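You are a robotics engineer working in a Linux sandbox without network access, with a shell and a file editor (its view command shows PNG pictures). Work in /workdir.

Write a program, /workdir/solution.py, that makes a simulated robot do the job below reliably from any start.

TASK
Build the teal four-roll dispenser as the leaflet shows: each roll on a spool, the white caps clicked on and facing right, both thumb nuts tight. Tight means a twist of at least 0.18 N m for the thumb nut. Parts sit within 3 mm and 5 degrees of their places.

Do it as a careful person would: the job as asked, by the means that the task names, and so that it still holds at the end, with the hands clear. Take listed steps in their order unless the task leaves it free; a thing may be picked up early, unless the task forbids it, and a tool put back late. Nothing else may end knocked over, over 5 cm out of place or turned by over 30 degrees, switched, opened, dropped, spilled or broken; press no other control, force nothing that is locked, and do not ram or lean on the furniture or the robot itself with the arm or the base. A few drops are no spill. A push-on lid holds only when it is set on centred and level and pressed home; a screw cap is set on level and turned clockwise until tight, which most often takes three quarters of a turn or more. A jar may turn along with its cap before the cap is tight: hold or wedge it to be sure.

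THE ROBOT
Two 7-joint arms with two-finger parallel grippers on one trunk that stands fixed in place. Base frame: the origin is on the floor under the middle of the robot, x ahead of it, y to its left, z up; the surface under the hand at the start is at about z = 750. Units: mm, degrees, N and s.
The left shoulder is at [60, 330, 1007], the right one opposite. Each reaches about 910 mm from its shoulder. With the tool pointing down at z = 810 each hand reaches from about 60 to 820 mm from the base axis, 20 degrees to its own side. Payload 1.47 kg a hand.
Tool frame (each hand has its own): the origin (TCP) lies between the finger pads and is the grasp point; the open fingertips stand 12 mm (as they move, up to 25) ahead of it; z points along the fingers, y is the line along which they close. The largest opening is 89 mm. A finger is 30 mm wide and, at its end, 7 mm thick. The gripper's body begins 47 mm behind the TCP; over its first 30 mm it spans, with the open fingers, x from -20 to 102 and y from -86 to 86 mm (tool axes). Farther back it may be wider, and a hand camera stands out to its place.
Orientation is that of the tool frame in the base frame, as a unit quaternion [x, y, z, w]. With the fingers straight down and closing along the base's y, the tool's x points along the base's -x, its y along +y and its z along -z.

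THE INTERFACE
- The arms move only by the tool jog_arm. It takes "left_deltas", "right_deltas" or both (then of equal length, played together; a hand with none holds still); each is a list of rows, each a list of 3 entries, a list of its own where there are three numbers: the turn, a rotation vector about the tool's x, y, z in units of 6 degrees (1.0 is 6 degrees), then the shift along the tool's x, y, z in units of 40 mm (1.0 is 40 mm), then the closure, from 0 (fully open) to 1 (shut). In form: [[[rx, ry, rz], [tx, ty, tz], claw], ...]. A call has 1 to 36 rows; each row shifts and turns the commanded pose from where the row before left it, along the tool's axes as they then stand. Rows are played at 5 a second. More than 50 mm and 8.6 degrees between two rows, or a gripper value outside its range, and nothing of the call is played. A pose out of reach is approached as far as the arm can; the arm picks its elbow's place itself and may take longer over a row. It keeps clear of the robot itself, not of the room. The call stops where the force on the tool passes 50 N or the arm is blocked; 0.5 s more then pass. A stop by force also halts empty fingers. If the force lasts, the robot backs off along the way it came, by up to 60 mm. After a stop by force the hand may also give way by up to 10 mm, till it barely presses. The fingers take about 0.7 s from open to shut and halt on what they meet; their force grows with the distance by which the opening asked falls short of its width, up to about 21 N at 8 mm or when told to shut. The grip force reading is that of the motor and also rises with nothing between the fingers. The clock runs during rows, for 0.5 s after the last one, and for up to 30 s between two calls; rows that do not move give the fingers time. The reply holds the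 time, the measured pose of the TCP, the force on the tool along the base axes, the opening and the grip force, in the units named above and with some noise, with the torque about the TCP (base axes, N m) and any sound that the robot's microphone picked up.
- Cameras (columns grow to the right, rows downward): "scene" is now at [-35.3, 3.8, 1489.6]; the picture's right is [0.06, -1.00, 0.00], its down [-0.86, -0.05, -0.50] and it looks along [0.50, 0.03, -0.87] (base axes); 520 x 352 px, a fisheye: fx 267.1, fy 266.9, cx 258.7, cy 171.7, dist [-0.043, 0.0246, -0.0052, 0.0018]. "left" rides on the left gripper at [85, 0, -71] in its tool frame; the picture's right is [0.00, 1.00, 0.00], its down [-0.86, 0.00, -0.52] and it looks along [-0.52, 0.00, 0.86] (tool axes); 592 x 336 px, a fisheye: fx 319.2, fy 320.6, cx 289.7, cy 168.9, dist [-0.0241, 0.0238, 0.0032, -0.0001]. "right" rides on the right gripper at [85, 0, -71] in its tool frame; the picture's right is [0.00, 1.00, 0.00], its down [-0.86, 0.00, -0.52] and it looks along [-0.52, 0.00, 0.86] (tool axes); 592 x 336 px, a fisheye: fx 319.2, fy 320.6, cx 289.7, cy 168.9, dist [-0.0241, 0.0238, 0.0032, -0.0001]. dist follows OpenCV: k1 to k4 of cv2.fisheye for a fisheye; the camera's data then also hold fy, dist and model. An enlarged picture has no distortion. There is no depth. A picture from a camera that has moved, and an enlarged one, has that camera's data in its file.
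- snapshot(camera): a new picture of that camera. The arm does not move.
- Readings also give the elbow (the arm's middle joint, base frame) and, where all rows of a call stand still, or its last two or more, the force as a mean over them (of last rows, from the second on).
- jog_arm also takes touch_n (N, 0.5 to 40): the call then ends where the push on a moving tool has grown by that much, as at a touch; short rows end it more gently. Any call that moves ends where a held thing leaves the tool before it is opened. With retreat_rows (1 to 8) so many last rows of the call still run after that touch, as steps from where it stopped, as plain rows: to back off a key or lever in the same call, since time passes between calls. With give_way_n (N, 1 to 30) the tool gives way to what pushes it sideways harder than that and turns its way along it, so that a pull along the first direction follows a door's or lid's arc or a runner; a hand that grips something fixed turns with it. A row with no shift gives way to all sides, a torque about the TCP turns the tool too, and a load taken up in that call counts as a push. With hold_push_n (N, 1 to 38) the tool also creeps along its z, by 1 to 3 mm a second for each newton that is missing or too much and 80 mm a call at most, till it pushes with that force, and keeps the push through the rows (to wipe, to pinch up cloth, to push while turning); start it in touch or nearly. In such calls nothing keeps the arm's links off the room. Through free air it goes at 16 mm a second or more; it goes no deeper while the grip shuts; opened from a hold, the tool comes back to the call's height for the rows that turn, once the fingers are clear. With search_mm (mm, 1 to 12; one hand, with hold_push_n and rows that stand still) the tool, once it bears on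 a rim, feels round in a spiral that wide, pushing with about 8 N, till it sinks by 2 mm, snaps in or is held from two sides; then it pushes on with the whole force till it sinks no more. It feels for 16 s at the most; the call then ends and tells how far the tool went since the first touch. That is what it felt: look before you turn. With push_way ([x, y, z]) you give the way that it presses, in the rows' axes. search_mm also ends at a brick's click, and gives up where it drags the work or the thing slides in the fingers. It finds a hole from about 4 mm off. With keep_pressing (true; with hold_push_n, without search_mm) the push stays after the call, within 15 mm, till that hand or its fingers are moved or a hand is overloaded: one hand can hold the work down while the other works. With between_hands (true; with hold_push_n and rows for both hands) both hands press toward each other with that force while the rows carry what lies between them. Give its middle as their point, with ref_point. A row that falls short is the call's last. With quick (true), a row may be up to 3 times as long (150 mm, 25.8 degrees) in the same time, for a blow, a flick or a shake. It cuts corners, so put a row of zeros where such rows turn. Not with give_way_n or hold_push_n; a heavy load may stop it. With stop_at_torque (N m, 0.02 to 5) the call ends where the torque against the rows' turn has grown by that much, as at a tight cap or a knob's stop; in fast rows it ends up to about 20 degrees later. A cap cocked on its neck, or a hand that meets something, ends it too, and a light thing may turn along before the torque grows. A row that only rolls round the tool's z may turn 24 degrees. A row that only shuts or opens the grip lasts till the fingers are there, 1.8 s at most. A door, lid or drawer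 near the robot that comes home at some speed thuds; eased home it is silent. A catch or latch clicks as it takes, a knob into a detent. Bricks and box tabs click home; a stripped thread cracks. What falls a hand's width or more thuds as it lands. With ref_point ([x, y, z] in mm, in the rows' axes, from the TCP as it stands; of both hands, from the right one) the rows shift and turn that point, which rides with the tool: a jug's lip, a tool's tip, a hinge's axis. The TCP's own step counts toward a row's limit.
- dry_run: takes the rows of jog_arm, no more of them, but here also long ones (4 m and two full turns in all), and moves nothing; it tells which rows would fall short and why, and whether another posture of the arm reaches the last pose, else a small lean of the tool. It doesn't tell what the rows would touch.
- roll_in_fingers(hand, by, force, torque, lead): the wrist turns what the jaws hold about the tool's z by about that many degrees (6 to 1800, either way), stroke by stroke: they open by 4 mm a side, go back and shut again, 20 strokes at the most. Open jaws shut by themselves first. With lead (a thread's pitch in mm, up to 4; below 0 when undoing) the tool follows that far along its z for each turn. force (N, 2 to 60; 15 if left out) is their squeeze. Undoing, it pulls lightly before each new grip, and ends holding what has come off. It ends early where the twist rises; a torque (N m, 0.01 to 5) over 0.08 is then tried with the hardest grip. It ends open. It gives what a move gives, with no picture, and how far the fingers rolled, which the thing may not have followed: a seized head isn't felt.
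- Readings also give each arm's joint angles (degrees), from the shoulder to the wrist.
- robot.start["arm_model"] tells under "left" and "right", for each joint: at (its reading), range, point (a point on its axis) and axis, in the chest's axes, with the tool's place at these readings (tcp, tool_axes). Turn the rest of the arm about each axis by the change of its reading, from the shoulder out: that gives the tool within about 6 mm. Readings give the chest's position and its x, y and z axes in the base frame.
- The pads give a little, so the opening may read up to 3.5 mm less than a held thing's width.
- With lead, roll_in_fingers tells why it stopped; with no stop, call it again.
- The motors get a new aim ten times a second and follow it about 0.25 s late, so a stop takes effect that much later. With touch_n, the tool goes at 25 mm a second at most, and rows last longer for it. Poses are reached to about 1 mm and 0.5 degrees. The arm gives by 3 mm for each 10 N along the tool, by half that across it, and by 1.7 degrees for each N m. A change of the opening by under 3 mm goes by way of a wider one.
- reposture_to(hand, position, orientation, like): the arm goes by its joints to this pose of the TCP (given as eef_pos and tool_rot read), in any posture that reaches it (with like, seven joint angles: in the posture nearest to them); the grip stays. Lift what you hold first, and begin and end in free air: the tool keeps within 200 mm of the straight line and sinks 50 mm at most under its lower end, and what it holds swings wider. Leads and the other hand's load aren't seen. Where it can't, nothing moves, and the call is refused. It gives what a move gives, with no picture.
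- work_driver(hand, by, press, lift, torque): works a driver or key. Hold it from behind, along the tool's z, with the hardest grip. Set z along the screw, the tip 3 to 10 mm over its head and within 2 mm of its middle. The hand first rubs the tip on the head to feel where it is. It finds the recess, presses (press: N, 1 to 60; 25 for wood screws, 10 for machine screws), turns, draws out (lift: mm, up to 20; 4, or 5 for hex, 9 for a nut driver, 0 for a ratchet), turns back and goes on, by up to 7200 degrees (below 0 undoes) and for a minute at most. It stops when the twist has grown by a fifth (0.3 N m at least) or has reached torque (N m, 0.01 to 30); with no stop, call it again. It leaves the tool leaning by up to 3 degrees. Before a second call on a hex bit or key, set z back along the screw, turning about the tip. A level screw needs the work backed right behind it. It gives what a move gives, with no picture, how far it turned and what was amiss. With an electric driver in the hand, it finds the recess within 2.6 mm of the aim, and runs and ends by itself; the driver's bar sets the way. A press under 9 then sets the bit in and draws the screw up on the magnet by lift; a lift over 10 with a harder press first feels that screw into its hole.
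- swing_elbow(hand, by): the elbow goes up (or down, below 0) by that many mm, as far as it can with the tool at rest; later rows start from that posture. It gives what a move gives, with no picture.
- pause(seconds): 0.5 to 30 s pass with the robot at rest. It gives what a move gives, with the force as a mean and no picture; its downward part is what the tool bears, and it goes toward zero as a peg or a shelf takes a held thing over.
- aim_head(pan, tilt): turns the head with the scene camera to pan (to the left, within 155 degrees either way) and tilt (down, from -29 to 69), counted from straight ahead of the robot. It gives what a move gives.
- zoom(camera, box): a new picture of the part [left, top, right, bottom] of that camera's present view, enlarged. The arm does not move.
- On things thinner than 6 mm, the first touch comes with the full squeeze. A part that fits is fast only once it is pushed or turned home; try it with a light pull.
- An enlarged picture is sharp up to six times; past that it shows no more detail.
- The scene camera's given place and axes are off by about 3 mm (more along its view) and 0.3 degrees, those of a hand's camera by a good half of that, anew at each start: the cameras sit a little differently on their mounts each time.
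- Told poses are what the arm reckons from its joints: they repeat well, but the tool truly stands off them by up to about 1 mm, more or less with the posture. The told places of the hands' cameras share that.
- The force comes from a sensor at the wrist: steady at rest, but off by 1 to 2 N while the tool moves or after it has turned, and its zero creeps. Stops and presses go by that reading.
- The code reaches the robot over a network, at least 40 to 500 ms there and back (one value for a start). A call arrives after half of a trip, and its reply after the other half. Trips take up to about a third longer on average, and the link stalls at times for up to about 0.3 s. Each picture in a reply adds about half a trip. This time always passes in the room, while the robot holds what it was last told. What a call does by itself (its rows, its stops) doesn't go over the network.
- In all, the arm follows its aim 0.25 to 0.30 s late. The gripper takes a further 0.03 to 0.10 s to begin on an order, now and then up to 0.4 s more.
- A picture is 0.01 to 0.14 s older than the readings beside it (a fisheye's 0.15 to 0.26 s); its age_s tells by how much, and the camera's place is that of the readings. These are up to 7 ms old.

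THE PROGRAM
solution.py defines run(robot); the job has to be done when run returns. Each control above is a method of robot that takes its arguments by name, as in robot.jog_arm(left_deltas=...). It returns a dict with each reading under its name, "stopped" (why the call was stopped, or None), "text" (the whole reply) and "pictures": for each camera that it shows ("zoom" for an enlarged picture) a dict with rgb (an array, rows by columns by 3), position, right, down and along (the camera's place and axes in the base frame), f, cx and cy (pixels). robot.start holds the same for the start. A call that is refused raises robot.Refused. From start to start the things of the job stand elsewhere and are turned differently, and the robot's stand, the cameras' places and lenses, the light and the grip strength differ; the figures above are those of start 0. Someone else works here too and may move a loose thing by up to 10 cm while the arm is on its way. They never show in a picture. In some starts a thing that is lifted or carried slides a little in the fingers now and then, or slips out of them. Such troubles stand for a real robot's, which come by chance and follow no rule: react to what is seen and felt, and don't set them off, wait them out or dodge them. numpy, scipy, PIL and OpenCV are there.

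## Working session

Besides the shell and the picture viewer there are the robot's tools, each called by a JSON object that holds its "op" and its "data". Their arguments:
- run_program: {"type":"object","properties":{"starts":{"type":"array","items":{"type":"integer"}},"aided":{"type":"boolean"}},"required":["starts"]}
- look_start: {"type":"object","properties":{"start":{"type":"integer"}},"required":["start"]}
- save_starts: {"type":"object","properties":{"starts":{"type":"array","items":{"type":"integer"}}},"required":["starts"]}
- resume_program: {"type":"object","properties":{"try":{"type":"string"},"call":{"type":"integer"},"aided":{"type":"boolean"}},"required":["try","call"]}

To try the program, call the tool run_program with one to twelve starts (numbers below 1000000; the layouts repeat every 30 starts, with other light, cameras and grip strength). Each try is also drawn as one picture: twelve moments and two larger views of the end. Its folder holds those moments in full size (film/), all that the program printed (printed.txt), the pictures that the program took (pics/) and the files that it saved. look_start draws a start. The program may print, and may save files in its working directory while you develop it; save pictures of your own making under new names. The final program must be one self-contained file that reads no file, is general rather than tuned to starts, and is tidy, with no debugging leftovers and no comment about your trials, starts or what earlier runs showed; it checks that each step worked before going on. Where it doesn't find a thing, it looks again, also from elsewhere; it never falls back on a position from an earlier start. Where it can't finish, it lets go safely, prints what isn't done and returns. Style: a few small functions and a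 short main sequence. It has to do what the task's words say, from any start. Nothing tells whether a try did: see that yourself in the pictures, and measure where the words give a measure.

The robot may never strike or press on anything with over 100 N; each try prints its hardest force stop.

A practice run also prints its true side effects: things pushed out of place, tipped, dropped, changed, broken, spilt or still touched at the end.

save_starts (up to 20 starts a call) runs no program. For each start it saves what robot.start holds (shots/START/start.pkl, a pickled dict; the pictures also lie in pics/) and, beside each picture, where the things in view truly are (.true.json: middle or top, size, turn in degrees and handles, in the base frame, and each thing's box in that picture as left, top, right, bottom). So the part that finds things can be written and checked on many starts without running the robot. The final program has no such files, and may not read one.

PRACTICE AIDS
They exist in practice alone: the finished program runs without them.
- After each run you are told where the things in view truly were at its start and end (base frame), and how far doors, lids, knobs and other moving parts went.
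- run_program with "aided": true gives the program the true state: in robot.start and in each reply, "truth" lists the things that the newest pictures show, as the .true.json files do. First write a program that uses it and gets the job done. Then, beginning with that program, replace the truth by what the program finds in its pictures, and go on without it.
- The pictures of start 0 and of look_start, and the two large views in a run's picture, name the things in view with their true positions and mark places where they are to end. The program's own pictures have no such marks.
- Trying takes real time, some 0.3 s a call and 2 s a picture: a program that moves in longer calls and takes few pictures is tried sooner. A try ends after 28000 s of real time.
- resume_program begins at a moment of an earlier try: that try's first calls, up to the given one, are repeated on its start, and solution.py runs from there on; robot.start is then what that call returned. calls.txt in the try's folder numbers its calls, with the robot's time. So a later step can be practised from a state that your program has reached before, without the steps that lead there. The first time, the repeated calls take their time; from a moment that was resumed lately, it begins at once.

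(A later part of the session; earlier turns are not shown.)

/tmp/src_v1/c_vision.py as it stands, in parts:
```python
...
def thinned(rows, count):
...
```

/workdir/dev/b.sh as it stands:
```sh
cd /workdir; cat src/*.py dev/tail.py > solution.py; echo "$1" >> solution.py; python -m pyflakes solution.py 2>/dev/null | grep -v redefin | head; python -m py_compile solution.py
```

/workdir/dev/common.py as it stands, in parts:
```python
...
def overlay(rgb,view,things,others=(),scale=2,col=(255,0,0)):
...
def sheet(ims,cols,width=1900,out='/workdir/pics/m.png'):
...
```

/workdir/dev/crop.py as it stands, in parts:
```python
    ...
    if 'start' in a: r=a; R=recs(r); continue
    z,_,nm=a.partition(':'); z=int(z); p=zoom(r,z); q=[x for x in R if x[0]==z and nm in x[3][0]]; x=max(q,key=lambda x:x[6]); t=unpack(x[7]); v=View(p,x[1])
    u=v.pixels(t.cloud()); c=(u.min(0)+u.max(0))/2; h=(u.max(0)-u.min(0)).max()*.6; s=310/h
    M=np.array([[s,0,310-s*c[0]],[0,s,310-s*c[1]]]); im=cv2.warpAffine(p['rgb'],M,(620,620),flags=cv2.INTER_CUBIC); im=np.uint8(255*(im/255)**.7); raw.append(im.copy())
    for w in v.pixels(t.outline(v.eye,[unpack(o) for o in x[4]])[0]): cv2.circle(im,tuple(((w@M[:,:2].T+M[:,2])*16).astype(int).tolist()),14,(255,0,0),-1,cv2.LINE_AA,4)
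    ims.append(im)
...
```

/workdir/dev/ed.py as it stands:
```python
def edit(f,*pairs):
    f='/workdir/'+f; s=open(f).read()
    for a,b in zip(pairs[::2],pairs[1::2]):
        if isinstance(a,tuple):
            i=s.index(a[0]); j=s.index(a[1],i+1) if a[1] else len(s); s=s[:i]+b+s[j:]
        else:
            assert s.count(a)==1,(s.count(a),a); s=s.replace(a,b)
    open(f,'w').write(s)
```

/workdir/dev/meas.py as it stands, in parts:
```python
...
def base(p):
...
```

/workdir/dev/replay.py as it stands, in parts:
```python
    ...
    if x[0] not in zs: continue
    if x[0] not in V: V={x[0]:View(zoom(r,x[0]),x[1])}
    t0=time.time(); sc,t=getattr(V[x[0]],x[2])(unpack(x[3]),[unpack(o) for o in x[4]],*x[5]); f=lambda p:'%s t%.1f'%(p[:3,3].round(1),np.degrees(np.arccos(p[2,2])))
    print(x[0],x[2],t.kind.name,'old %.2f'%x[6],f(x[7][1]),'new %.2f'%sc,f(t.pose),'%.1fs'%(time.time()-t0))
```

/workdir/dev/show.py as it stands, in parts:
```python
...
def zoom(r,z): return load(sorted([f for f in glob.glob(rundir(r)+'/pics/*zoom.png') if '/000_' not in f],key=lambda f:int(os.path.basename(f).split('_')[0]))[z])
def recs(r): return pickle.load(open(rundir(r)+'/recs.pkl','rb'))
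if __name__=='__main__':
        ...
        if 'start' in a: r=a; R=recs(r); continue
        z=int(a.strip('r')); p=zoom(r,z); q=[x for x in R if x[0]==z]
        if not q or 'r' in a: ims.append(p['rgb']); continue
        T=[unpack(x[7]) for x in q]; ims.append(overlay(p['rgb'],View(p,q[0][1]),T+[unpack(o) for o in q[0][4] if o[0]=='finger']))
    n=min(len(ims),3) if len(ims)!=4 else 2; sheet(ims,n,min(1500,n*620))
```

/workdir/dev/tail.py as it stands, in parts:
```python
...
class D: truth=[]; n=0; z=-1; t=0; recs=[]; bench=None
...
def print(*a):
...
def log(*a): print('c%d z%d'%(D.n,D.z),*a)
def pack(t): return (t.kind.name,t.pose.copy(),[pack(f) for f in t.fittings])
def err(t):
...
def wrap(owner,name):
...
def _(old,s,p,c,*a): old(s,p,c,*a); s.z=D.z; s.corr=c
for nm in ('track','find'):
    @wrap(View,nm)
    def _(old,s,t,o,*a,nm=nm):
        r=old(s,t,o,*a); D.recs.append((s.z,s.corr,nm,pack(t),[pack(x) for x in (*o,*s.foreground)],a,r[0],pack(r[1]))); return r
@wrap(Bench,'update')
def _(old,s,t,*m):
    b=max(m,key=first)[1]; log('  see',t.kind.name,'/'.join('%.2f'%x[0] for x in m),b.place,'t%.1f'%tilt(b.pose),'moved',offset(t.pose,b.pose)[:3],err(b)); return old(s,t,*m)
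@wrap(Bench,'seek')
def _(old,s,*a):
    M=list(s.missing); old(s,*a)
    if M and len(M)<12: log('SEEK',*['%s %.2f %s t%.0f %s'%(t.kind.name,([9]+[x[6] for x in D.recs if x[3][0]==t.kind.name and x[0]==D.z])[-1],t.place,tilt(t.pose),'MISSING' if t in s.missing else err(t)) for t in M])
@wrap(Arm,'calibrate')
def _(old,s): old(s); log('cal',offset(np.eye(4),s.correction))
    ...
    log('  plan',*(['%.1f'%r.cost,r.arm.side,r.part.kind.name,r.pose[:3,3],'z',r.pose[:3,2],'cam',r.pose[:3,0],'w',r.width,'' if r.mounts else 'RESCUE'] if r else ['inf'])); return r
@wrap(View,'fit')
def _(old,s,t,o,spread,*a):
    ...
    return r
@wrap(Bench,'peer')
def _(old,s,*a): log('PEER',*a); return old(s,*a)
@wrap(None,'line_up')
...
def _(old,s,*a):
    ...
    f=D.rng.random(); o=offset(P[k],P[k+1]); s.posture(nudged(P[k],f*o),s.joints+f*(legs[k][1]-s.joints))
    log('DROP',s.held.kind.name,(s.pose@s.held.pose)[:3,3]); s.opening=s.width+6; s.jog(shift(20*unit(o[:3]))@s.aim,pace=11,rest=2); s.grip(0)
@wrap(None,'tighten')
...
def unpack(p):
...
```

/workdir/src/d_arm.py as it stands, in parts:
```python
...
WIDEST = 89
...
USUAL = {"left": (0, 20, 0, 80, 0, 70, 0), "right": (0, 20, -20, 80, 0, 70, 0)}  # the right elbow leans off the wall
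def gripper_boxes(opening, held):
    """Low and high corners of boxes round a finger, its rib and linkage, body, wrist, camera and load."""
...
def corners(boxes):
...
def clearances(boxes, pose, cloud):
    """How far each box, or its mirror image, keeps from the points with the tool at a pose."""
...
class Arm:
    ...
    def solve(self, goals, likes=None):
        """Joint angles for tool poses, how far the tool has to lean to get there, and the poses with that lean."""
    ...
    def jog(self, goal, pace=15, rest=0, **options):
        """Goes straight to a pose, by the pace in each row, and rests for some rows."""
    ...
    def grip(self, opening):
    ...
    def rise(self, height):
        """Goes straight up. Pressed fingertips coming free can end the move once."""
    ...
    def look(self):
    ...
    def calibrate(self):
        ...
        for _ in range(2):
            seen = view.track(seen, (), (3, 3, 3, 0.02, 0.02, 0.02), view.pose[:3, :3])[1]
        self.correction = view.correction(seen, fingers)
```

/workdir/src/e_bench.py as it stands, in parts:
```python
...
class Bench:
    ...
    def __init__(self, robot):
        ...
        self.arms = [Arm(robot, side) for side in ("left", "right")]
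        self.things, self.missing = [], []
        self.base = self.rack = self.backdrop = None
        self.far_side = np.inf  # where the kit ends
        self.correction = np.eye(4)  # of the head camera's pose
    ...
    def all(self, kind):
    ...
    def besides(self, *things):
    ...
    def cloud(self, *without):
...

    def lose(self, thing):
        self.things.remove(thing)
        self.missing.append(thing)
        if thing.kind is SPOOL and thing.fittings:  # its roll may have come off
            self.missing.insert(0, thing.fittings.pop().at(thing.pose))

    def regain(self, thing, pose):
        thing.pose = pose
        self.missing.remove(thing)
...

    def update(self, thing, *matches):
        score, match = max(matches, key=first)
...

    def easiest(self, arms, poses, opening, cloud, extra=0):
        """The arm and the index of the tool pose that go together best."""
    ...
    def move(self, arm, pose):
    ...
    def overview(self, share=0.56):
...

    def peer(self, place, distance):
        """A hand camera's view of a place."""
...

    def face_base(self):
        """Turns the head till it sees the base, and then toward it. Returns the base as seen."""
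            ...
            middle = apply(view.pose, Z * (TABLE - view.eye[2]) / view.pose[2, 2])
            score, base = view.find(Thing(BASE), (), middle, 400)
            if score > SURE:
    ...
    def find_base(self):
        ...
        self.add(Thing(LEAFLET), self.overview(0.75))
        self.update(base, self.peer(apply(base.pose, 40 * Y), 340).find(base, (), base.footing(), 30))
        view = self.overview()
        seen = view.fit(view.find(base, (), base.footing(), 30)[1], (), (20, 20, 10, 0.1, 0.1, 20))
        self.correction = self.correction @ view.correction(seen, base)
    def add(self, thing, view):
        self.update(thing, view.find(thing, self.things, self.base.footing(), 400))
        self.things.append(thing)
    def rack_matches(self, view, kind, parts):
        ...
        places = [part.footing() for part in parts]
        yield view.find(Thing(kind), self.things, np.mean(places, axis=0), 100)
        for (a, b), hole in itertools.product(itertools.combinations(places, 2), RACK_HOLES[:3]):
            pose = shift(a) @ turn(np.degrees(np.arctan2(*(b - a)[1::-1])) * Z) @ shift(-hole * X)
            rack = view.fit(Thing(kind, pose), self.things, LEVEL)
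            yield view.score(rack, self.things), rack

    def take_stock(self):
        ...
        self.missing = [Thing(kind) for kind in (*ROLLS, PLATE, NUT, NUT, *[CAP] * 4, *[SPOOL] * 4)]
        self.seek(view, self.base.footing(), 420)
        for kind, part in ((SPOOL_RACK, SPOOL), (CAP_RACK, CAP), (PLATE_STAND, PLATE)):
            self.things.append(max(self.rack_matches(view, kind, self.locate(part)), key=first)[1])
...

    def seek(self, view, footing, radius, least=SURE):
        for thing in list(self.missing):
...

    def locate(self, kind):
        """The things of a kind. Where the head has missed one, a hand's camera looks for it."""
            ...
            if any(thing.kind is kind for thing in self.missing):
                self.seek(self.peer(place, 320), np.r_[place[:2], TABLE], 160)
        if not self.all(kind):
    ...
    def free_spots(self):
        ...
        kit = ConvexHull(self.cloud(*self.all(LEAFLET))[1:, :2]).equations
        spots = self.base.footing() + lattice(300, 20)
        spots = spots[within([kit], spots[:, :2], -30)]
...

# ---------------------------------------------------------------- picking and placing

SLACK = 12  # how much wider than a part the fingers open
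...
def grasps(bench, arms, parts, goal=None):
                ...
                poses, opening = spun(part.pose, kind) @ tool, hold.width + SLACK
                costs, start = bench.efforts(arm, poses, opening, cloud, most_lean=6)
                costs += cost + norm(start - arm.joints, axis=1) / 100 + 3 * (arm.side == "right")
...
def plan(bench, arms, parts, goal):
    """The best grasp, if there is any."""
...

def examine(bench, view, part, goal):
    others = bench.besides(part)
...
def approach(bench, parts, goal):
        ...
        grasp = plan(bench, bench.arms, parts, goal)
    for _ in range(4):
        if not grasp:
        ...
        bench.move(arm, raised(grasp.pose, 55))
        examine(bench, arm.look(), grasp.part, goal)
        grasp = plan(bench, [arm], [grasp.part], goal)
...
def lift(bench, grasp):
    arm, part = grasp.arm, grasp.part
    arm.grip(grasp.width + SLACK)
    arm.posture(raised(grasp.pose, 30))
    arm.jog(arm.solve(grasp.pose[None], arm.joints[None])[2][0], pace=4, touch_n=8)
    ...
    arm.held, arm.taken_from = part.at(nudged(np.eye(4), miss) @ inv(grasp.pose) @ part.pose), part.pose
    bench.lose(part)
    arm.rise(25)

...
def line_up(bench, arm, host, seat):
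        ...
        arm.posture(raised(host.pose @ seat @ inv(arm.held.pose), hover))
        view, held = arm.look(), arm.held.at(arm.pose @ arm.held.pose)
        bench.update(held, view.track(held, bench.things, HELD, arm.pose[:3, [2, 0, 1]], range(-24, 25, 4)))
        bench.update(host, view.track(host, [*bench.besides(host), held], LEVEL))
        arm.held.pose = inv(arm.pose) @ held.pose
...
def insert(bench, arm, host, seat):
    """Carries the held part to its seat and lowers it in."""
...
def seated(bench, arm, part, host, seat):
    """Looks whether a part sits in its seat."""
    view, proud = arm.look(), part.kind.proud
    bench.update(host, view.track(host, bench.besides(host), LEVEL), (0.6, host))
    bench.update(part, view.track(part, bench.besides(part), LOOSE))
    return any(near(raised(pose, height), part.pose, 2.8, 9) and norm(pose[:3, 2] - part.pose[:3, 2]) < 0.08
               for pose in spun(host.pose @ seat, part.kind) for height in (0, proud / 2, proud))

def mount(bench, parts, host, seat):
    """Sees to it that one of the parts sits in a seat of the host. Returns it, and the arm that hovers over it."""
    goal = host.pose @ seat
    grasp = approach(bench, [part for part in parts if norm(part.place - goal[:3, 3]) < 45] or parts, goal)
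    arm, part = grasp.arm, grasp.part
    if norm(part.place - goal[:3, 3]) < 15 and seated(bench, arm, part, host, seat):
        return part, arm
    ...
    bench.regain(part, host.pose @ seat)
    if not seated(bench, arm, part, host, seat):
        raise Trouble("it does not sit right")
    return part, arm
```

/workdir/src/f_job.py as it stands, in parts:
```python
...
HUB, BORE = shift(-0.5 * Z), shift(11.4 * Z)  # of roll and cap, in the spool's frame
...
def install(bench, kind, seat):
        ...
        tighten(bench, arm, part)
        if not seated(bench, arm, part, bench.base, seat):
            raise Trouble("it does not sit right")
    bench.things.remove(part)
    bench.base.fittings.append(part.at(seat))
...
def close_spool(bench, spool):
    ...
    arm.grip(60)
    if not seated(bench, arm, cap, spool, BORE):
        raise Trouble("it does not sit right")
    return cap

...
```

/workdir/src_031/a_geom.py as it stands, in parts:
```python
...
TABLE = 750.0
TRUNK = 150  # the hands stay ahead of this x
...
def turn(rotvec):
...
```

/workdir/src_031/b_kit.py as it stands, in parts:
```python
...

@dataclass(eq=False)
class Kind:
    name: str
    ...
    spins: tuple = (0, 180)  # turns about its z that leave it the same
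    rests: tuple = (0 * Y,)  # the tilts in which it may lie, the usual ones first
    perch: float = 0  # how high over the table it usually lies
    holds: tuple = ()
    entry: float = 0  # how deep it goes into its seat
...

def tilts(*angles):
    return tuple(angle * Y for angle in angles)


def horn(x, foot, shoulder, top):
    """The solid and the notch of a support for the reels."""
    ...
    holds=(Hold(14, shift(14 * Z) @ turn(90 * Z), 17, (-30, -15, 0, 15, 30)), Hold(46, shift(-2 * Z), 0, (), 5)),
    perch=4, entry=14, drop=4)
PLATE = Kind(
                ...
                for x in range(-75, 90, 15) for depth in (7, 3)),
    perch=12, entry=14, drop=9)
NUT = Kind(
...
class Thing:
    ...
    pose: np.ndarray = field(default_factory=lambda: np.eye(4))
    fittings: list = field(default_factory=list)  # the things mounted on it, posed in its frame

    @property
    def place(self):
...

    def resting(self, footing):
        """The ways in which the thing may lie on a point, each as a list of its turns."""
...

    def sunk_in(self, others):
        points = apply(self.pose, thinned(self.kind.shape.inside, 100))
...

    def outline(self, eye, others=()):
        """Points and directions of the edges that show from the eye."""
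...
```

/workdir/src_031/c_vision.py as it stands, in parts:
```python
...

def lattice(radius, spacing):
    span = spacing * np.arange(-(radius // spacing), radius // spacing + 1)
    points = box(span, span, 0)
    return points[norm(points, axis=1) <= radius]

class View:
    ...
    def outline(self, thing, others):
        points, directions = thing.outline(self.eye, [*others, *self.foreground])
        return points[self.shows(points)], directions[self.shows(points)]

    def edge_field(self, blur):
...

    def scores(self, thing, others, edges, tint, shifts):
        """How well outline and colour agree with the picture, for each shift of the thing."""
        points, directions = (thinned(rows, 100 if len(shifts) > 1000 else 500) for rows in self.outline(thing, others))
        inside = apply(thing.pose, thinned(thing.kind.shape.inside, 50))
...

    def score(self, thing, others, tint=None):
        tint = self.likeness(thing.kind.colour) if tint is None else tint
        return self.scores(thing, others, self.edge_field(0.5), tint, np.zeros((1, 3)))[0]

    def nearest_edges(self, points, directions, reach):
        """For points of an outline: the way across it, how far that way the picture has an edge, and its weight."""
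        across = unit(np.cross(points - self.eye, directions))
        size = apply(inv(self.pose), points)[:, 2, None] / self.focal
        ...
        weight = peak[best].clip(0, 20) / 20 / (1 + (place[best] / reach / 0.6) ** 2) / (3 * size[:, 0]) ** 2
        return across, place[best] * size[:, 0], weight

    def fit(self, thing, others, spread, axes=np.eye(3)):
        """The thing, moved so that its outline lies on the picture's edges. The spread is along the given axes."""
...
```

```bash
cd /workdir && cat > /tmp/e.py <<'EOF'
import sys; sys.path.insert(0,'dev')
from ed import edit
edit('src/c_vision.py',
("    def score(self, thing, others, tint=None):","    def nearest_edges"),
'''    def score(self, thing, others, tint=None):
        tint = self.likeness(thing.kind.colour) if tint is None else tint
        return self.scores(thing, others, self.edge_field(0.5), tint, np.zeros((1, 3)))[0]

''',
'''    def nearest_edges(self, points, directions, reach):
        """For points of an outline: the way across it, how far that way the picture has an edge, and its weight."""
''','''    def nearest_edges(self, points, directions, coarseness):
        """Points of an outline, the way across it, how far that way the picture has an edge, and its weight."""
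        reach = 1.5 * np.clip(1.33 / self.pixel_size(points.mean(0)), 2, 5.3) ** coarseness
''',
"        return across, place[best] * size[:, 0], weight\n","        return points, across, place[best] * size[:, 0], weight\n",
("    def fit(self, thing",None),
'''
def fit(views, thing, others, spread, axes=np.eye(3)):
    """The thing, moved so that its outline lies on the pictures' edges. The spread is along the given axes."""
    prior = np.kron(np.eye(2), axes) / spread
    prior, start = prior @ prior.T, thing.pose
    for coarseness in (1, 0.5, 0):
        outlines = [(view, *outline) for view in views if len((outline := view.outline(thing, others))[0]) >= 20]
        back = inv(thing.pose)
        for _ in range(4 if outlines else 0):
            moved = thing.pose @ back
            edges = [view.nearest_edges(apply(moved, points), directions @ moved[:3, :3].T, coarseness)
                     for view, points, directions in outlines]
            points, across, distance, weight = map(np.concatenate, zip(*edges))
            slopes = np.c_[across, np.radians(np.cross(points - thing.place, across))]
            step = np.linalg.solve(slopes.T * weight @ slopes + prior,
                                   slopes.T @ (weight * distance) - prior @ offset(start, thing.pose))
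            thing = thing.at(nudged(thing.pose, step))
    return thing


def match(views, tints, thing, others, spread, axes=np.eye(3)):
    """The score of a thing once it is fitted, and the fitted thing. The views may disagree a little."""
    fits = [fit(views, thing, others, spread, axes)]
    if len(views) > 1:
        joint = fit(views, fits[0], others, spread, axes)
        fits = [fit([view], joint, others, STILL) for view in views]
    return np.mean([view.score(it, others, tint) for view, tint, it in zip(views, tints, fits)]), fits[-1]


def likeliest(views, others, matches):
    """The match that accounts for the most edges."""
    return max(matches, key=lambda it: it[0] * sum(len(view.outline(it[1], others)[0]) for view in views) ** 0.4)


def search(views, fields, guesses, shifts, others, count):
    """The most promising among the guesses at a thing's pose, with all the shifts tried."""
    apart = min(norm(shifts, axis=1).max() / 6, 20)
    scores = sum(np.array([view.scores(guess, others, *field, shifts) for guess in guesses])
                 for view, field in zip(views, fields))
    for _ in range(count):
        guess, spot = np.unravel_index(scores.argmax(), scores.shape)
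        yield guesses[guess].at(shift(shifts[spot]) @ guesses[guess].pose)
        scores[max(guess - 2, 0):guess + 3, norm(shifts - shifts[spot], axis=1) < apart] = -1


def find(views, thing, others, footing, radius):
    """The best score and match for a thing within a radius of a point. Several views tell its height too."""
    kind, size, solid = thing.kind, views[0].pixel_size(footing), len(views) > 1 and thing.kind.holds
    spacing = max(3 if solid else 2, kind.shape.radius / 30, radius / 100)
    fields = [view.unexplained(kind.colour, round(spacing / view.pixel_size(footing) / 2, 1), others) for view in views]
    shifts = lattice(radius, spacing, range(-4, 76, 4) if solid else 0)
    if kind.holds:
        patches = sum(view.patchiness(tint, footing + 10 * Z + shifts) for view, (_, tint) in zip(views, fields))
        shifts = shifts[np.argsort(-patches)[:4000 if solid else 3000]]
    tints, found = [tint.clip(0.4) if solid else tint for _, tint in fields], []
    for rarity, guesses in enumerate(thing.resting(footing, solid)):
        for guess in search(views, fields, guesses, shifts, (), 2 if rarity else 5):
            guess = guess.surfaced(others, views[0].eye) if kind.holds and not solid else guess
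            score, fitted = match(views, tints, guess, others, kind.spread)
            found.append((score - 0.03 * size * min(rarity, 2) ** 2, fitted))
    if radius > 30 and not solid:
        best = max(found, key=first)
        return max(best, find(views, thing, others, best[1].footing(), 30), key=first)
    return likeliest(views, others, found)


def track(views, thing, others, spread, axes=np.eye(3), turns=(0,)):
    """The best score and match for a thing that may have slid a little square to the last of the axes."""
    tints = [view.likeness(thing.kind.colour).clip(0.4) for view in views]  # glare may hide the colour
    fields = [(view.edge_field(round(0.8 / view.pixel_size(thing.place), 1)), tint) for view, tint in zip(views, tints)]
    guesses = [thing.at(nudged(thing.pose, np.r_[0 * Z, angle * axes[:, 2]])) for angle in turns]
    slid = [match(views, tints, guess, others, spread, axes)
            for guess in search(views, fields, guesses, lattice(15, 1.5) @ axes.T, others, 3)]
    edge_on = thing.kind is SUPPORT and len(views) == 1  # its depth and pitch hardly show
    score, unmoved = match(views, tints, thing, others, *([LEVEL] if edge_on else [spread, axes]))
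    return max((score + (0.12 if edge_on else 0.02), unmoved), *slid, key=first)
''',
"def lattice(radius, spacing):","def lattice(radius, spacing, heights=0):",
"    points = box(span, span, 0)\n    return points[norm(points, axis=1) <= radius]","    points = box(span, span, heights)\n    return points[norm(points[:, :2], axis=1) <= radius]",
"        return points[self.shows(points)], directions[self.shows(points)]\n","        shown = thinned(np.flatnonzero(self.shows(points)), 500)\n        return points[shown], directions[shown]\n",
"(thinned(rows, 100 if len(shifts) > 1000 else 500) for rows in self.outline(thing, others))","(rows[:100 if len(shifts) > 1000 else None] for rows in self.outline(thing, others))",
"    def scores(self, thing,",'''    def patchiness(self, tint, points):
        """How much more of the tint there is close round each point than farther off."""
        inner, outer = (cv2.blur(tint, (int(width / self.pixel_size(points.mean(0))),) * 2) for width in (45, 110))
        columns, rows = self.pixels(points).clip(0, len(tint) - 1).astype(int).T
        return (inner - 0.8 * outer)[rows, columns] * self.shows(points)

    def scores(self, thing,''')
edit('src/b_kit.py',
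"    rests: tuple = (0 * Y,)  # the tilts in which it may lie, the usual ones first\n",
"    rests: tuple = (0 * Y,)  # the tilts in which it may lie, the usual ones first\n    leans: tuple = tilts(40, 75, 115, 150, 180)  # rarer ones, against other things\n",
'''def tilts(*angles):
    return tuple(angle * Y for angle in angles)


''','',
"@dataclass(eq=False)\nclass Kind:",'''def tilts(*angles, axes=(Y,)):
    return tuple(angle * unit(axis) for angle in angles for axis in axes)


@dataclass(eq=False)
class Kind:''',
"    perch=4, entry=14, drop=4)","    leans=tilts(*range(20, 180, 22), axes=(X, X + Y, X - Y)) + tilts(150, 180), perch=4, entry=14, drop=4)",
"    perch=12, entry=14, drop=9)","    leans=tilts(7, 25, 35) + tilts(25, 60, 85, axes=(X, 4 * X + Y, 4 * X - Y)), perch=12, entry=14, drop=9)",
("    def resting(self","    def sunk_in"),
'''    def resting(self, footing, leaning):
        """The ways in which the thing may lie on a point, each as a list of its turns."""
        step = 30 if self.kind.spins == ROUND else 10 if self.kind is SUPPORT else 4
        for tilt in self.kind.rests + (self.kind.leans if leaning else ()):
            height = self.kind.perch * (not tilt.any() and footing[2] == TABLE) - self.at(turn(tilt)).bottom()
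            span = 360 if norm(tilt) % 180 else 360 / len(self.kind.spins)
            yield [self.at(shift(footing + height * Z) @ turn(yaw * Z) @ turn(tilt)) for yaw in np.arange(0, span, step)]

''',
"    def outline(self, eye, others=()):",'''    def surfaced(self, others, eye):
        """The thing, brought toward the eye till it is out of the others."""
        closer = (self.at(shift(way * unit(eye - self.place)) @ self.pose) for way in range(0, 100, 4))
        return next((thing for thing in closer if not thing.sunk_in(others)), self)

    def outline(self, eye, others=()):''',
"posed in its frame\n","posed in its frame\n    strayed: bool = False  # whether it was found away from where it should be\n")
edit('src/d_arm.py',"view.track(seen, ()","track([view], seen, ()")
edit('src/e_bench.py',
"        self.things, self.missing = [], []\n","        self.things, self.missing = [], []\n        self.views = []  # close ones, taken since anything was touched\n",
("    def lose(self","    def regain"),'''    def lose(self, thing):
        if thing in self.things:
            self.things.remove(thing)
            self.missing.append(thing)
            if thing.kind is SPOOL and thing.fittings:  # its roll may have come off
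                self.missing.insert(0, thing.fittings.pop().at(thing.pose))

''',
("    def update(self","    def easiest"),'''    def update(self, thing, score, seen):
        if score < SURE:
            self.lose(thing)
            raise Trouble(f"the {thing.kind.name} is not where it was expected")
        thing.pose = seen.pose

    def efforts(self, arm, poses, opening, cloud, most_lean=1, margin=-1):
        """How awkward each tool pose is (infinite if it won't do), and the joint angles for it."""
        boxes = gripper_boxes(opening, None)
        costs, joints = np.full(len(poses), np.inf), np.zeros((len(poses), 7))
        chosen = np.flatnonzero((corners(boxes) @ poses[:, 2, :3].T + poses[:, 2, 3]).min(0) > TABLE - 2)
        if len(chosen):
            joints[chosen], leans, poses = arm.solve(poses[chosen])
            for k, lean, pose in zip(chosen, leans, poses):
                if lean < most_lean and abs(joints[k, 6]) < 160:
                    strain = norm((joints[k] - USUAL[arm.side])[[2, 4]]) / 30
                    costs[k] = lean + strain + self.crowding(boxes, pose, cloud, margin)
        return costs + min(2 * self.setbacks, 8) * self.dice.random(len(costs)), joints  # vary what has failed

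    def crowding(self, boxes, pose, cloud, margin):
        (x, _, z), gaps = apply(pose, corners(boxes)).T, clearances(boxes, pose, cloud)
        if gaps.min() < margin or z.min() < TABLE - 2 or x.min() < TRUNK:
            return np.inf
        overhead = cloud[cloud[:, 2] > z.min() + 12]
        if len(overhead) and any(clearances(boxes, raised(pose, up), overhead).min() < margin for up in (12, 26, 42)):
            return np.inf
        return (30 / (gaps + 2)).sum() + 3 * max(TABLE + 1 - z.min(), 0) + max(x.max() - self.far_side, 0) / 10

''',
("    def peer(self","    def face_base"),'''    def peer(self, place, distance, earlier=()):
        """A hand camera's view of a place, from another side than the earlier views."""
        cameras = np.array([shift(place) @ turn(yaw * Z) @ turn(tilt) @ turn(180 * X) @ shift(0, distance / 8, -distance)
                            for yaw in ROUND for tilt in (-25 * X, -5 * X, 15 * X, 22 * Y, -22 * Y)])
        eyes, poses = cameras[:, :3, 3], cameras @ inv(self.arms[0].mount)
        hidden = np.array([1 - visible(place + lattice(15, 10, 5), eye, [self.base]).mean() for eye in eyes])
        sameness = sum((0.7 - norm(eyes - view.eye, axis=1) / distance).clip(0) for view in earlier)
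        arm, index = self.easiest(self.arms, poses, WIDEST, self.cloud(), 20 * hidden + 60 * sameness)
        arm.grip(WIDEST)
        self.move(arm, poses[index])
        return arm.look()

    def inspect(self, place):
        """Close views of a place from two sides."""
        self.views = [self.peer(place, 250)]
        self.views.append(self.peer(place, 250, self.views))
        return self.views

''',
"view.find(Thing(BASE), ()","find([view], Thing(BASE), ()",
"self.update(base, self.peer(apply(base.pose, 40 * Y), 340).find(base, (), base.footing(), 30))","self.update(base, *find([self.peer(apply(base.pose, 40 * Y), 340)], base, (), base.footing(), 30))",
"view.fit(view.find(base, ()","fit([view], find([view], base, ()",
"self.update(thing, view.find(thing, self.things,","self.update(thing, *find([view], thing, self.things,",
"yield view.find(Thing(kind)","yield find([view], Thing(kind)",
"""            rack = view.fit(Thing(kind, pose), self.things, LEVEL)
            yield view.score(rack, self.things), rack
""","""            yield match([view], [None], Thing(kind, pose), self.things, LEVEL)
""",
"        self.seek(view, self.base.footing(), 420)\n","        self.seek([view], self.base.place, 420)\n",
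("    def seek(self","    def locate"),'''    def seek(self, views, place, radius):
        for thing in list(self.missing):
            score, seen = find(views, thing, self.things, np.r_[place[:2], TABLE], radius)
            if score > SURE:
                self.regain(thing, seen.pose)

    def survey(self):
        """Checks that each loose thing is where it was last seen. Seeks the others, and looks at them closely."""
        view, self.views = self.overview(), []
        view.discount(self.backdrop)
        for thing in [thing for thing in self.things if thing.kind.holds or thing is self.base]:
            if match([view], [None], thing, self.besides(thing), STILL)[0] < 0.25:
                self.lose(thing)
        for thing in list(self.missing):
            thing.strayed = True
            if thing in self.missing:
                score, seen = match([view], [None], thing, self.things, thing.kind.spread)
                _, seen = max((score + 0.05, seen), find([view], thing, self.things, self.base.footing(), 420), key=first)
                self.seek(self.inspect(seen.place), seen.place, 60)

''',
"self.seek(self.peer(place, 320), np.r_[place[:2], TABLE], 160)","self.seek([self.peer(place, 320)], place, 160)",
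("        spots = self.base.footing() + lattice(300, 20)","# ---------------------------------------------------------------- picking"),
'''        spots = self.base.footing() + lattice(300, 25)
        spots = spots[within([kit], spots[:, :2], -30)]
        return spots[np.argsort(-KDTree(self.cloud()[:, :2]).query(spots[:, :2])[0])[:5]]


''',
"cloud, most_lean=6)","cloud, 6, 1.5 if mounts and bench.setbacks % 2 else -1)",
("def examine(","    for _ in range(4):"),'''def examine(bench, views, part, goal):
    others, views = bench.besides(part), [view for view in views if view.shows(part.cloud()).all()] or views[-1:]
    matches = [track(views, part.at(pose), others, LOOSE) for pose in (part.pose, goal) if near(pose, part.pose, 45, 360)]
    if len(views) == 1 or matches[0][0] < 0.65:
        matches.append(find(views, part, others, part.footing(), 25))
    bench.update(part, *likeliest(views, others, matches))


def approach(bench, parts, goal):
    """Chooses one of the parts and looks at it from above its grasp. Returns that grasp."""
    grasp = plan(bench, bench.arms, parts, goal)
    if not (grasp and (grasp.mounts or bench.views)):
        part = grasp.part if grasp else parts[0]
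        examine(bench, bench.inspect(part.place), part, goal)
        grasp = plan(bench, bench.arms, parts, goal)
''',
"examine(bench, arm.look(), grasp.part, goal)","examine(bench, [*bench.views, arm.look()], grasp.part, goal)",
"    arm, part = grasp.arm, grasp.part\n    arm.grip(grasp.width + SLACK)\n","    arm, part, bench.views = grasp.arm, grasp.part, []\n    bench.lose(part)\n    arm.grip(grasp.width + SLACK)\n",
"    bench.lose(part)\n    arm.rise(25)","    arm.rise(25)",
"        view, held = arm.look(), arm.held.at","        views, held = [arm.look()], arm.held.at",
"bench.update(held, view.track(held,","bench.update(held, *track(views, held,",
"bench.update(host, view.track(host, [*","bench.update(host, *track(views, host, [*",
("    view, proud = arm.look()","    return any(near"),'''    views, proud = [arm.look()], part.kind.proud
    bench.update(host, *max(track(views, host, bench.besides(host), LEVEL), (0.6, host), key=first))
    bench.update(part, *track(views, part, bench.besides(part), LOOSE))
''',
"def mount(bench",'''def check(bench, arm, part, host, seat):
    if not seated(bench, arm, part, host, seat):
        bench.lose(part)
        raise Trouble("it does not sit right")


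def mount(bench''',
"    grasp = approach(bench, [part for part in parts if norm(part.place - goal[:3, 3]) < 45] or parts, goal)\n",
"""    in_the_way = [part for part in parts if near(part.pose, goal, 45, 360)]
    strays = [part for part in parts if part.strayed and bench.setbacks < 6]
    grasp = approach(bench, in_the_way or strays or parts, goal)
""",
"    if norm(part.place - goal[:3, 3]) < 15 and","    if near(part.pose, goal, 15, 360) and",
'''    if not seated(bench, arm, part, host, seat):
        raise Trouble("it does not sit right")
    return part, arm''','''    check(bench, arm, part, host, seat)
    return part, arm''')
edit('src/f_job.py',
'''        if not seated(bench, arm, part, bench.base, seat):
            raise Trouble("it does not sit right")
''','''        check(bench, arm, part, bench.base, seat)
''',
'''    if not seated(bench, arm, cap, spool, BORE):
        raise Trouble("it does not sit right")
''','''    check(bench, arm, cap, spool, BORE)
''')
edit('dev/tail.py',
("for nm in ('track','find'):","@wrap(Arm,'calibrate')"),'''for nm in ('track','find'):
    @wrap(None,nm)
    def _(old,V,t,o,*a,nm=nm):
        r=old(V,t,o,*a); D.recs.append((V[-1].z,[(s.z,s.corr,[pack(x) for x in s.foreground]) for s in V],nm,pack(t),[pack(x) for x in o],a,r[0],pack(r[1]))); return r
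@wrap(Bench,'update')
def _(old,s,t,sc,b):
    log('  see',t.kind.name,'%.2f'%sc,b.place,'t%.1f'%tilt(b.pose),'moved',offset(t.pose,b.pose)[:3],err(b)); return old(s,t,sc,b)
@wrap(Bench,'seek')
def _(old,s,*a):
    M=list(s.missing); n=len(D.recs); old(s,*a); R=[x for x in D.recs[n:] if x[5][1]==a[2]]
    if M and len(M)<12: log('SEEK',*['%s %.2f %s t%.0f %s'%(t.kind.name,x[6],x[7][1][:3,3].round(),tilt(x[7][1]),'MISSING' if t in s.missing else err(t)) for t,x in zip(M,R)])
''',
("@wrap(View,'fit')","@wrap(Bench,'peer')"),'''@wrap(None,'match')
def _(old,V,T,t,o,spread,*a):
    r=old(V,T,t,o,spread,*a)
    if spread is STILL and r[0]<.35: log('  weak',t.kind.name,'%.2f'%r[0],t.place)
    return r
''',
"log('PEER',*a)","a[1]==320 and log('PEER',*a[:2])",
"s.opening=s.width+6; s.jog(shift(20*unit(o[:3]))@s.aim,pace=11,rest=2); s.grip(0)","s.opening=s.width+6; h,s.held=s.held,None; s.jog(shift(20*unit(o[:3]))@s.aim,pace=11,rest=2); s.held=h; s.grip(0)")
edit('dev/show.py',
"def recs(r):","def views(r,x): return [View(zoom(r,z),c,[unpack(f) for f in F]) for z,c,F in x[1]]\ndef view(r,x,z): return [View(zoom(r,z),c,[unpack(f) for f in F]) for y,c,F in x[1] if y==z][0]\ndef recs(r):",
"q=[x for x in R if x[0]==z]","q=[x for x in R if x[0]==z] or [x for x in R if x[1][0][0]==z and len(x[1])==2]",
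"overlay(p['rgb'],View(p,q[0][1]),T+[unpack(o) for o in q[0][4] if o[0]=='finger'])","overlay(p['rgb'],view(r,q[0],z),T)")
edit('dev/crop.py',"q=[x for x in R if x[0]==z and nm in x[3][0]];","q=[x for x in R if x[0]==z and nm in x[3][0]] or [x for x in R if x[1][0][0]==z and len(x[1])==2 and nm in x[3][0]];","v=View(p,x[1])","v=view(r,x,z)","[unpack(o) for o in x[4]]","[unpack(o) for o in x[4]]+v.foreground")
edit('dev/replay.py',"    if x[0] not in V: V={x[0]:View(zoom(r,x[0]),x[1])}\n","","getattr(V[x[0]],x[2])(","globals()[x[2]](views(r,x),")
EOF
python /tmp/e.py && sh dev/b.sh "" && cat dev/stock.py && cat > /tmp/t.py <<'EOF'
import sys; sys.path.insert(0,'dev')
from show import *
def old(r,z):
    x=[x for x in recs(r) if x[0]==z and x[2]=='find'][0]; O=[unpack(o) for o in x[4]]
    return View(zoom(r,z),x[1],[o for o in O if o.kind is FINGER]),unpack(x[3]),[o for o in O if o.kind is not FINGER]
f=lambda p:'%s t%.1f'%(p[:3,3].round(1),np.degrees(np.arccos(p[2,2])))
ims=[]
for r,zs,n in (('033_start8',(22,24),2),('033_start26',(29,30),1),('033_start26',(60,61),1),('033_start26',(60,),1),('033_start26',(55,),1)):
    V=[old(r,z)[0] for z in zs]; _,t,O=old(r,zs[0]); O=[o for o in O if o.kind is not t.kind]; T=[]
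    for k in range(n):
        t0=time.time(); sc,m=find(V,t,O+T,np.r_[t.place[:2],TABLE] if len(V)>1 else t.footing(),60 if len(V)>1 else 25); T.append(m); print(r,zs,'%.2f'%sc,f(m.pose),'%.1fs'%(time.time()-t0),[v.eye.round() for v in V])
    if n==2: ims+=[overlay(zoom(r,z)['rgb'],v,T) for z,v in zip(zs,V)]
sheet(ims,2,1200)
EOF
python /tmp/t.py
```

```text
from show import *
# replay the head camera's stock-taking on recorded pictures
N={'support':'reel support','spool':'tape spool','cap':'spool cap'}
for r in sys.argv[1:]:
    R=recs(r); x=[x for x in R if x[2]=='find' and x[3][0]=='orange roll'][0]; s=int(r.split('start')[1])%30; t0=time.time()
    v=View(zoom(r,x[0]),x[1]); things=[unpack(o) for o in x[4] if o[0] in('base','leaflet')]; c=things[0].footing(); out=[]
    for t in [RACKED_SUPPORTS]+[Thing(k) for k in (*ROLLS,PLATE,NUT,NUT,*[CAP]*4,*[SPOOL]*4)]:
        sc,m=v.find(t,things,c,420); things+=[Thing(*p) for p in m.pieces()]; k=t.kind
        p=apply(m.pose,(k.shape.cloud.min(0)+k.shape.cloud.max(0))/2); T=[q for q in truth(s) if q['name']==N.get(k.name,k.name.replace(' roll',' tape roll'))]
        q=min(T,key=lambda q:norm(p-q['centre'])) if T else None; e=(norm(p-q['centre']),np.degrees(np.arccos(m.pose[2,2]))-q['tilt']) if q else (0,np.degrees(np.arccos(m.pose[2,2])))
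        out.append('%s%.0f'%(k.name[:2],100*sc)+('(%.0f/%.0f)'%e if e[0]>7 or abs(e[1])>10 else ''))
    print(r,'%.0fs'%(time.time()-t0),*out,'| false:',*['%s%.0f'%(k.name[:2],100*v.find(Thing(k),things,c,420)[0]) for k in (SUPPORT,ROLLS[0],ROLLS[2],PLATE,NUT,CAP,SPOOL)])
033_start8 (22, 24) 0.67 [665.7 -94.1 780. ] t55.6 42.2s [array([693., -36., 944.]), array([ 683., -202.,  946.])]
033_start8 (22, 24) 0.64 [ 691.1 -122.7  784. ] t28.9 42.2s [array([693., -36., 944.]), array([ 683., -202.,  946.])]
033_start26 (29, 30) 0.67 [ 716.2 -103.   765.1] t72.2 36.2s [array([763., -43., 979.]), array([ 720., -119.,  956.])]
033_start26 (60, 61) 0.67 [ 465.8 -109.7  813.2] t179.8 4.8s [array([ 519., -179.,  964.]), array([ 552., -119.,  962.])]
033_start26 (60,) 0.72 [ 465.4 -109.5  813.4] t179.4 0.6s [array([ 519., -179.,  964.])]
033_start26 (55,) 0.28 [ 466.1 -162.4  775.3] t179.0 0.5s [array([ 470., -246.,  925.])]
```

View /workdir/pics/m.png

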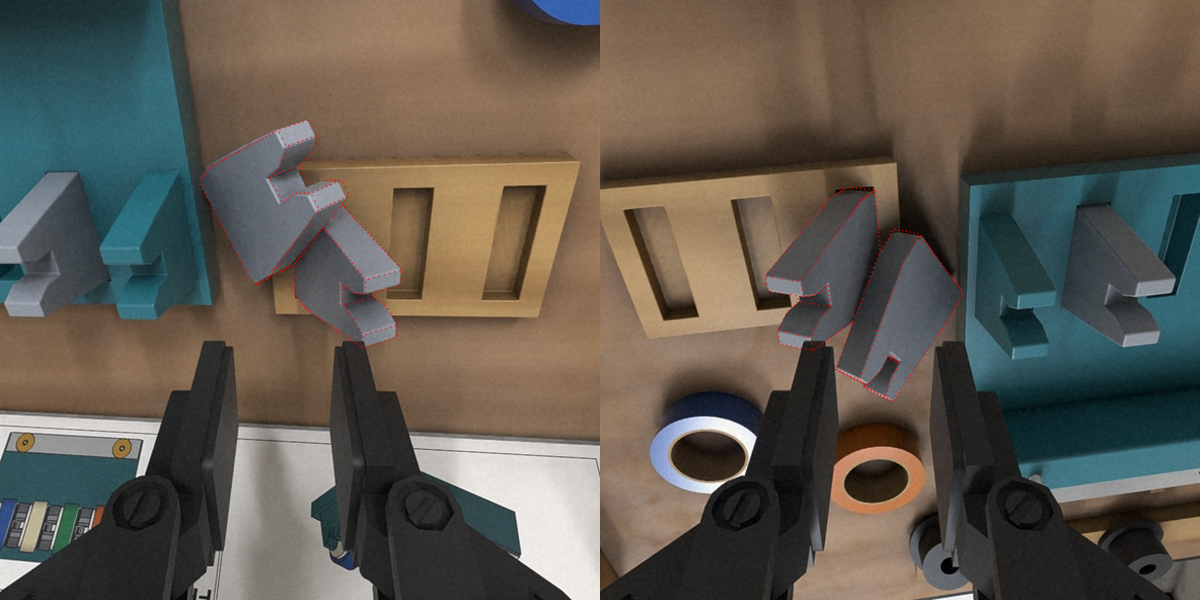

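```bash
cd /workdir && cat > /tmp/e.py <<'EOF'
import sys; sys.path.insert(0,'dev')
from ed import edit
edit('src/b_kit.py',
("    def resting(self","    def sunk_in"),
'''    def resting(self, footing, *rests):
        """The thing lying on a point with these tilts, turned every way."""
        step = 30 if self.kind.spins == ROUND else 12 if self.kind is SUPPORT else 4
        for tilt in rests:
            height = self.kind.perch * (not tilt.any() and footing[2] == TABLE) - self.at(turn(tilt)).bottom()
            for yaw in np.arange(0, 360 if norm(tilt) % 180 else 360 / len(self.kind.spins), step):
                yield self.at(shift(footing + height * Z) @ turn(yaw * Z) @ turn(tilt))

''')
edit('src/c_vision.py',
"""    for rarity, guesses in enumerate(thing.resting(footing, solid)):
        for guess in search(views, fields, guesses, shifts, (), 2 if rarity else 5):
""","""    for rarity, rests in enumerate([[tilt] for tilt in kind.rests] + ([kind.leans] if solid else [])):
        count = 2 if rarity and len(rests) == 1 else 6
        for guess in search(views, fields, list(thing.resting(footing, *rests)), shifts, (), count):
""","[:4000 if solid else 3000]","[:3000]")
edit('dev/stock.py',"v=View(zoom(r,x[0]),x[1]);","v=View(zoom(r,x[0]),x[1][0][1] if isinstance(x[1],list) else x[1]);","v.find(t,","find([v],t,","v.find(Thing","find([v],Thing")
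EOF
python /tmp/e.py && sh dev/b.sh "" && cat > /tmp/t2.py <<'EOF'
import sys; sys.path.insert(0,'dev')
from show import *
f=lambda p:'%s t%.1f'%(p[:3,3].round(1),np.degrees(np.arccos(p[2,2])))
r=sys.argv[1]; n=0
for x in recs(r):
    if x[0]<6: continue
    O=[unpack(o) for o in x[4]]; v=View(zoom(r,x[0]),x[1],[o for o in O if o.kind is FINGER]); O=[o for o in O if o.kind is not FINGER]
    sc,m=globals()[x[2]]([v],unpack(x[3]),O,*x[5]); n+=1
    if norm(m.place-x[7][1][:3,3])>1.5 or norm(m.pose[:3,2]-x[7][1][:3,2])>.06: print(x[0],x[2],m.kind.name,'%.2f'%x[6],f(x[7][1]),'-> %.2f'%sc,f(m.pose))
print(r,n)
EOF
export OMP_NUM_THREADS=1; (python /tmp/t.py | cut -c1-80; python dev/stock.py 032_start28 032_start4) > /tmp/o1 & python /tmp/t2.py 032_start28; python /tmp/t2.py 032_start4; wait; cat /tmp/o1
```

```text
6 find support 0.55 [ 720.2 -121.7  785. ] t0.0 -> 0.55 [ 716.9 -121.3  787.9] t0.5
6 find support 0.55 [ 720.2 -121.7  785. ] t0.0 -> 0.55 [ 716.9 -121.3  788. ] t0.5
16 find support 0.76 [ 761.9 -132.2  774.8] t110.0 -> 0.74 [ 762.  -123.8  786.7] t2.1
34 track spool 0.15 [495.3 147.2 773.5] t6.1 -> 0.14 [490.3 143.7 773.6] t3.5
64 find cap 0.81 [324.  -27.4 766.9] t0.6 -> 0.78 [323.9 -28.8 768.2] t1.9
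032_start28 169
6 find support 0.56 [ 720. -171.  785.] t0.0 -> 0.54 [ 716.6 -170.3  788.2] t0.3
6 find support 0.56 [ 720. -171.  785.] t0.0 -> 0.54 [ 716.6 -170.3  788.2] t0.3
20 find tear plate 0.76 [539.9  17.  764.2] t0.3 -> 0.69 [539.8  17.2 764.2] t11.7
032_start4 168
033_start8 (22, 24) 0.66 [665.6 -94.6 780.2] t56.2 18.7s [array([693., -36., 944
033_start8 (22, 24) 0.64 [ 691.1 -122.7  784. ] t28.9 30.7s [array([693., -36., 
033_start26 (29, 30) 0.70 [ 716.3 -103.2  765.4] t70.9 27.4s [array([763., -43.,
033_start26 (60, 61) 0.67 [ 465.8 -109.7  813.2] t179.8 6.4s [array([ 519., -179
033_start26 (60,) 0.72 [ 465.4 -109.5  813.4] t179.4 0.8s [array([ 519., -179., 
033_start26 (55,) 0.28 [ 466.1 -162.4  775.3] t179.0 0.8s [array([ 470., -246., 
032_start28 27s su55 or72 gr87 cr74 bl68 te87 th80 th80 ca86 ca78 ca77 ca75 sp65 sp64 sp63 sp53 | false: su25 or29 cr38 te31 th24 ca14 sp27
032_start4 27s su56 or78 gr89 cr74 bl72 te80 th81 th78 ca86(6/-17) ca77 ca76 ca74 sp70 sp67 sp66 sp65 | false: su49 or34 cr47 te39 th25 ca22 sp29
```

```bash
cd /workdir && cat > /tmp/e.py <<'EOF'
import sys; sys.path.insert(0,'dev')
from ed import edit
edit('src/c_vision.py',
("def likeliest","def search"),
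'''def likeliest(views, others, matches):
    """The best match among those that lie the way that accounts for the most edges."""
    edges = [score * sum(len(view.outline(thing, others)[0]) for view in views) ** 0.4 for score, thing in matches]
    axis = matches[np.argmax(edges)][1].pose[:3, 2]
    return max((it for it in matches if it[1].pose[:3, 2] @ axis > 0.7), key=first)


''')
EOF
python /tmp/e.py && sh dev/b.sh "FAST=True; DROPS=('spool','roll','cap','reel'); SKIP=('thumb nut',)"
```

```text
(no output)
```

{"op": "run_program", "data": {"starts": [12,17], "aided": true}}

```text
start 12: the program ran to its end; ended at 4172 s after 1864 calls; force stops 0; side effects: disp roll1 on the floor; picture: runs/034_start12/film.png
truly, at the start (base frame, mm): reel support middle [762.0, -122.0, 785.0], turned 180.0 degrees; reel support middle [720.0, -122.0, 785.0], turned 180.0 degrees; reel support middle [678.0, -122.0, 785.0], turned 180.0 degrees; tape spool middle [646.0, 165.0, 766.0], turned -123.0 degrees; orange tape roll middle [691.0, 54.0, 759.0], turned -172.0 degrees; tape spool middle [570.0, 133.0, 771.0], turned 180.0 degrees; green tape roll middle [327.0, 156.0, 759.0], turned 92.0 degrees; tape spool middle [500.0, 133.0, 771.0], turned 180.0 degrees; cream tape roll middle [789.0, 137.0, 759.0], turned 146.0 degrees; tape spool middle [412.0, 156.0, 767.0], turned -83.0 degrees; blue tape roll middle [793.0, 2.0, 759.0], turned -136.0 degrees; tear plate middle [538.0, 76.0, 764.0], turned -177.0 degrees; spool cap middle [323.0, 43.0, 765.0], turned 180.0 degrees; spool cap middle [323.0, -27.0, 765.0], turned 180.0 degrees; spool cap middle [323.0, -97.0, 765.0], turned 180.0 degrees; spool cap middle [315.0, -208.0,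 760.0], turned 108.0 degrees
truly, at the end (base frame, mm): reel support middle [488.0, -103.0, 787.0], turned 177.0 degrees; reel support middle [574.0, -107.0, 787.0], turned 177.0 degrees; reel support middle [531.0, -105.0, 787.0], turned 177.0 degrees; tape spool middle [600.0, -108.0, 806.0], turned 87.0 degrees; orange tape roll middle [596.0, -108.0, 805.0], turned 87.0 degrees; tape spool middle [571.0, 133.0, 771.0], turned -179.0 degrees; green tape roll middle [559.0, 541.0, 9.0], turned 174.0 degrees; tape spool middle [500.0, 132.0, 771.0], turned 179.0 degrees; cream tape roll middle [523.0, -47.0, 799.0], turned -62.0 degrees; tape spool middle [429.0, 132.0, 771.0], turned -82.0 degrees; blue tape roll middle [646.0, 47.0, 759.0], turned -177.0 degrees; tear plate middle [534.0, -5.0, 807.0], turned 178.0 degrees; spool cap middle [373.0, -59.0, 759.0], turned 104.0 degrees; spool cap middle [490.0, -54.0, 780.0], turned -20.0 degrees; spool cap middle [585.0, -107.0, 806.0], turned 87.0 degrees; spool cap middle [315.0, -208.0, 760.0], turned 108.0 degrees

start 17: the program ran to its end; ended at 3485 s after 2043 calls; force stops 0; side effects: none; picture: runs/034_start17/film.png
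truly, at the start (base frame, mm): reel support middle [762.0, -122.0, 785.0], turned 180.0 degrees; reel support middle [720.0, -122.0, 785.0], turned 180.0 degrees; reel support middle [678.0, -122.0, 785.0], turned 180.0 degrees; tape spool middle [668.0, 107.0, 766.0], turned -159.0 degrees; orange tape roll middle [693.0, 6.0, 759.0], turned 180.0 degrees; tape spool middle [570.0, 177.0, 765.0], turned -108.0 degrees; green tape roll middle [347.0, 124.0, 759.0], turned -109.0 degrees; tape spool middle [500.0, 133.0, 771.0], turned -180.0 degrees; cream tape roll middle [791.0, 171.0, 759.0], turned 36.0 degrees; tape spool middle [430.0, 133.0, 771.0], turned -180.0 degrees; blue tape roll middle [771.0, -11.0, 759.0], turned -88.0 degrees; tear plate middle [535.0, 61.0, 764.0], turned 180.0 degrees; spool cap middle [323.0, 43.0, 765.0], turned -180.0 degrees; spool cap middle [323.0, -27.0, 765.0], turned 180.0 degrees; spool cap middle [323.0, -97.0, 765.0], turned 180.0 degrees; spool cap middle [336.0, -202.0, 760.0], turned -173.0 degrees
truly, at the end (base frame, mm): reel support middle [492.0, -109.0, 787.0], turned -180.0 degrees; reel support middle [578.0, -109.0, 787.0], turned -180.0 degrees; reel support middle [535.0, -109.0, 787.0], turned -180.0 degrees; tape spool middle [604.0, -109.0, 806.0], turned -90.0 degrees; orange tape roll middle [599.0, -109.0, 805.0], turned 90.0 degrees; tape spool middle [562.0, -109.0, 806.0], turned -90.0 degrees; green tape roll middle [556.0, -108.0, 805.0], turned -90.0 degrees; tape spool middle [500.0, 132.0, 771.0], turned 180.0 degrees; cream tape roll middle [429.0, 132.0, 775.0], turned -136.0 degrees; tape spool middle [429.0, 132.0, 771.0], turned 179.0 degrees; blue tape roll middle [692.0,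 41.0, 759.0], turned -130.0 degrees; tear plate middle [536.0, -9.0, 807.0], turned 179.0 degrees; spool cap middle [430.0, 131.0, 789.0], turned 68.0 degrees; spool cap middle [589.0, -109.0, 806.0], turned -90.0 degrees; spool cap middle [546.0, -109.0, 806.0], turned 90.0 degrees; spool cap middle [336.0, -202.0, 760.0], turned -173.0 degrees
```

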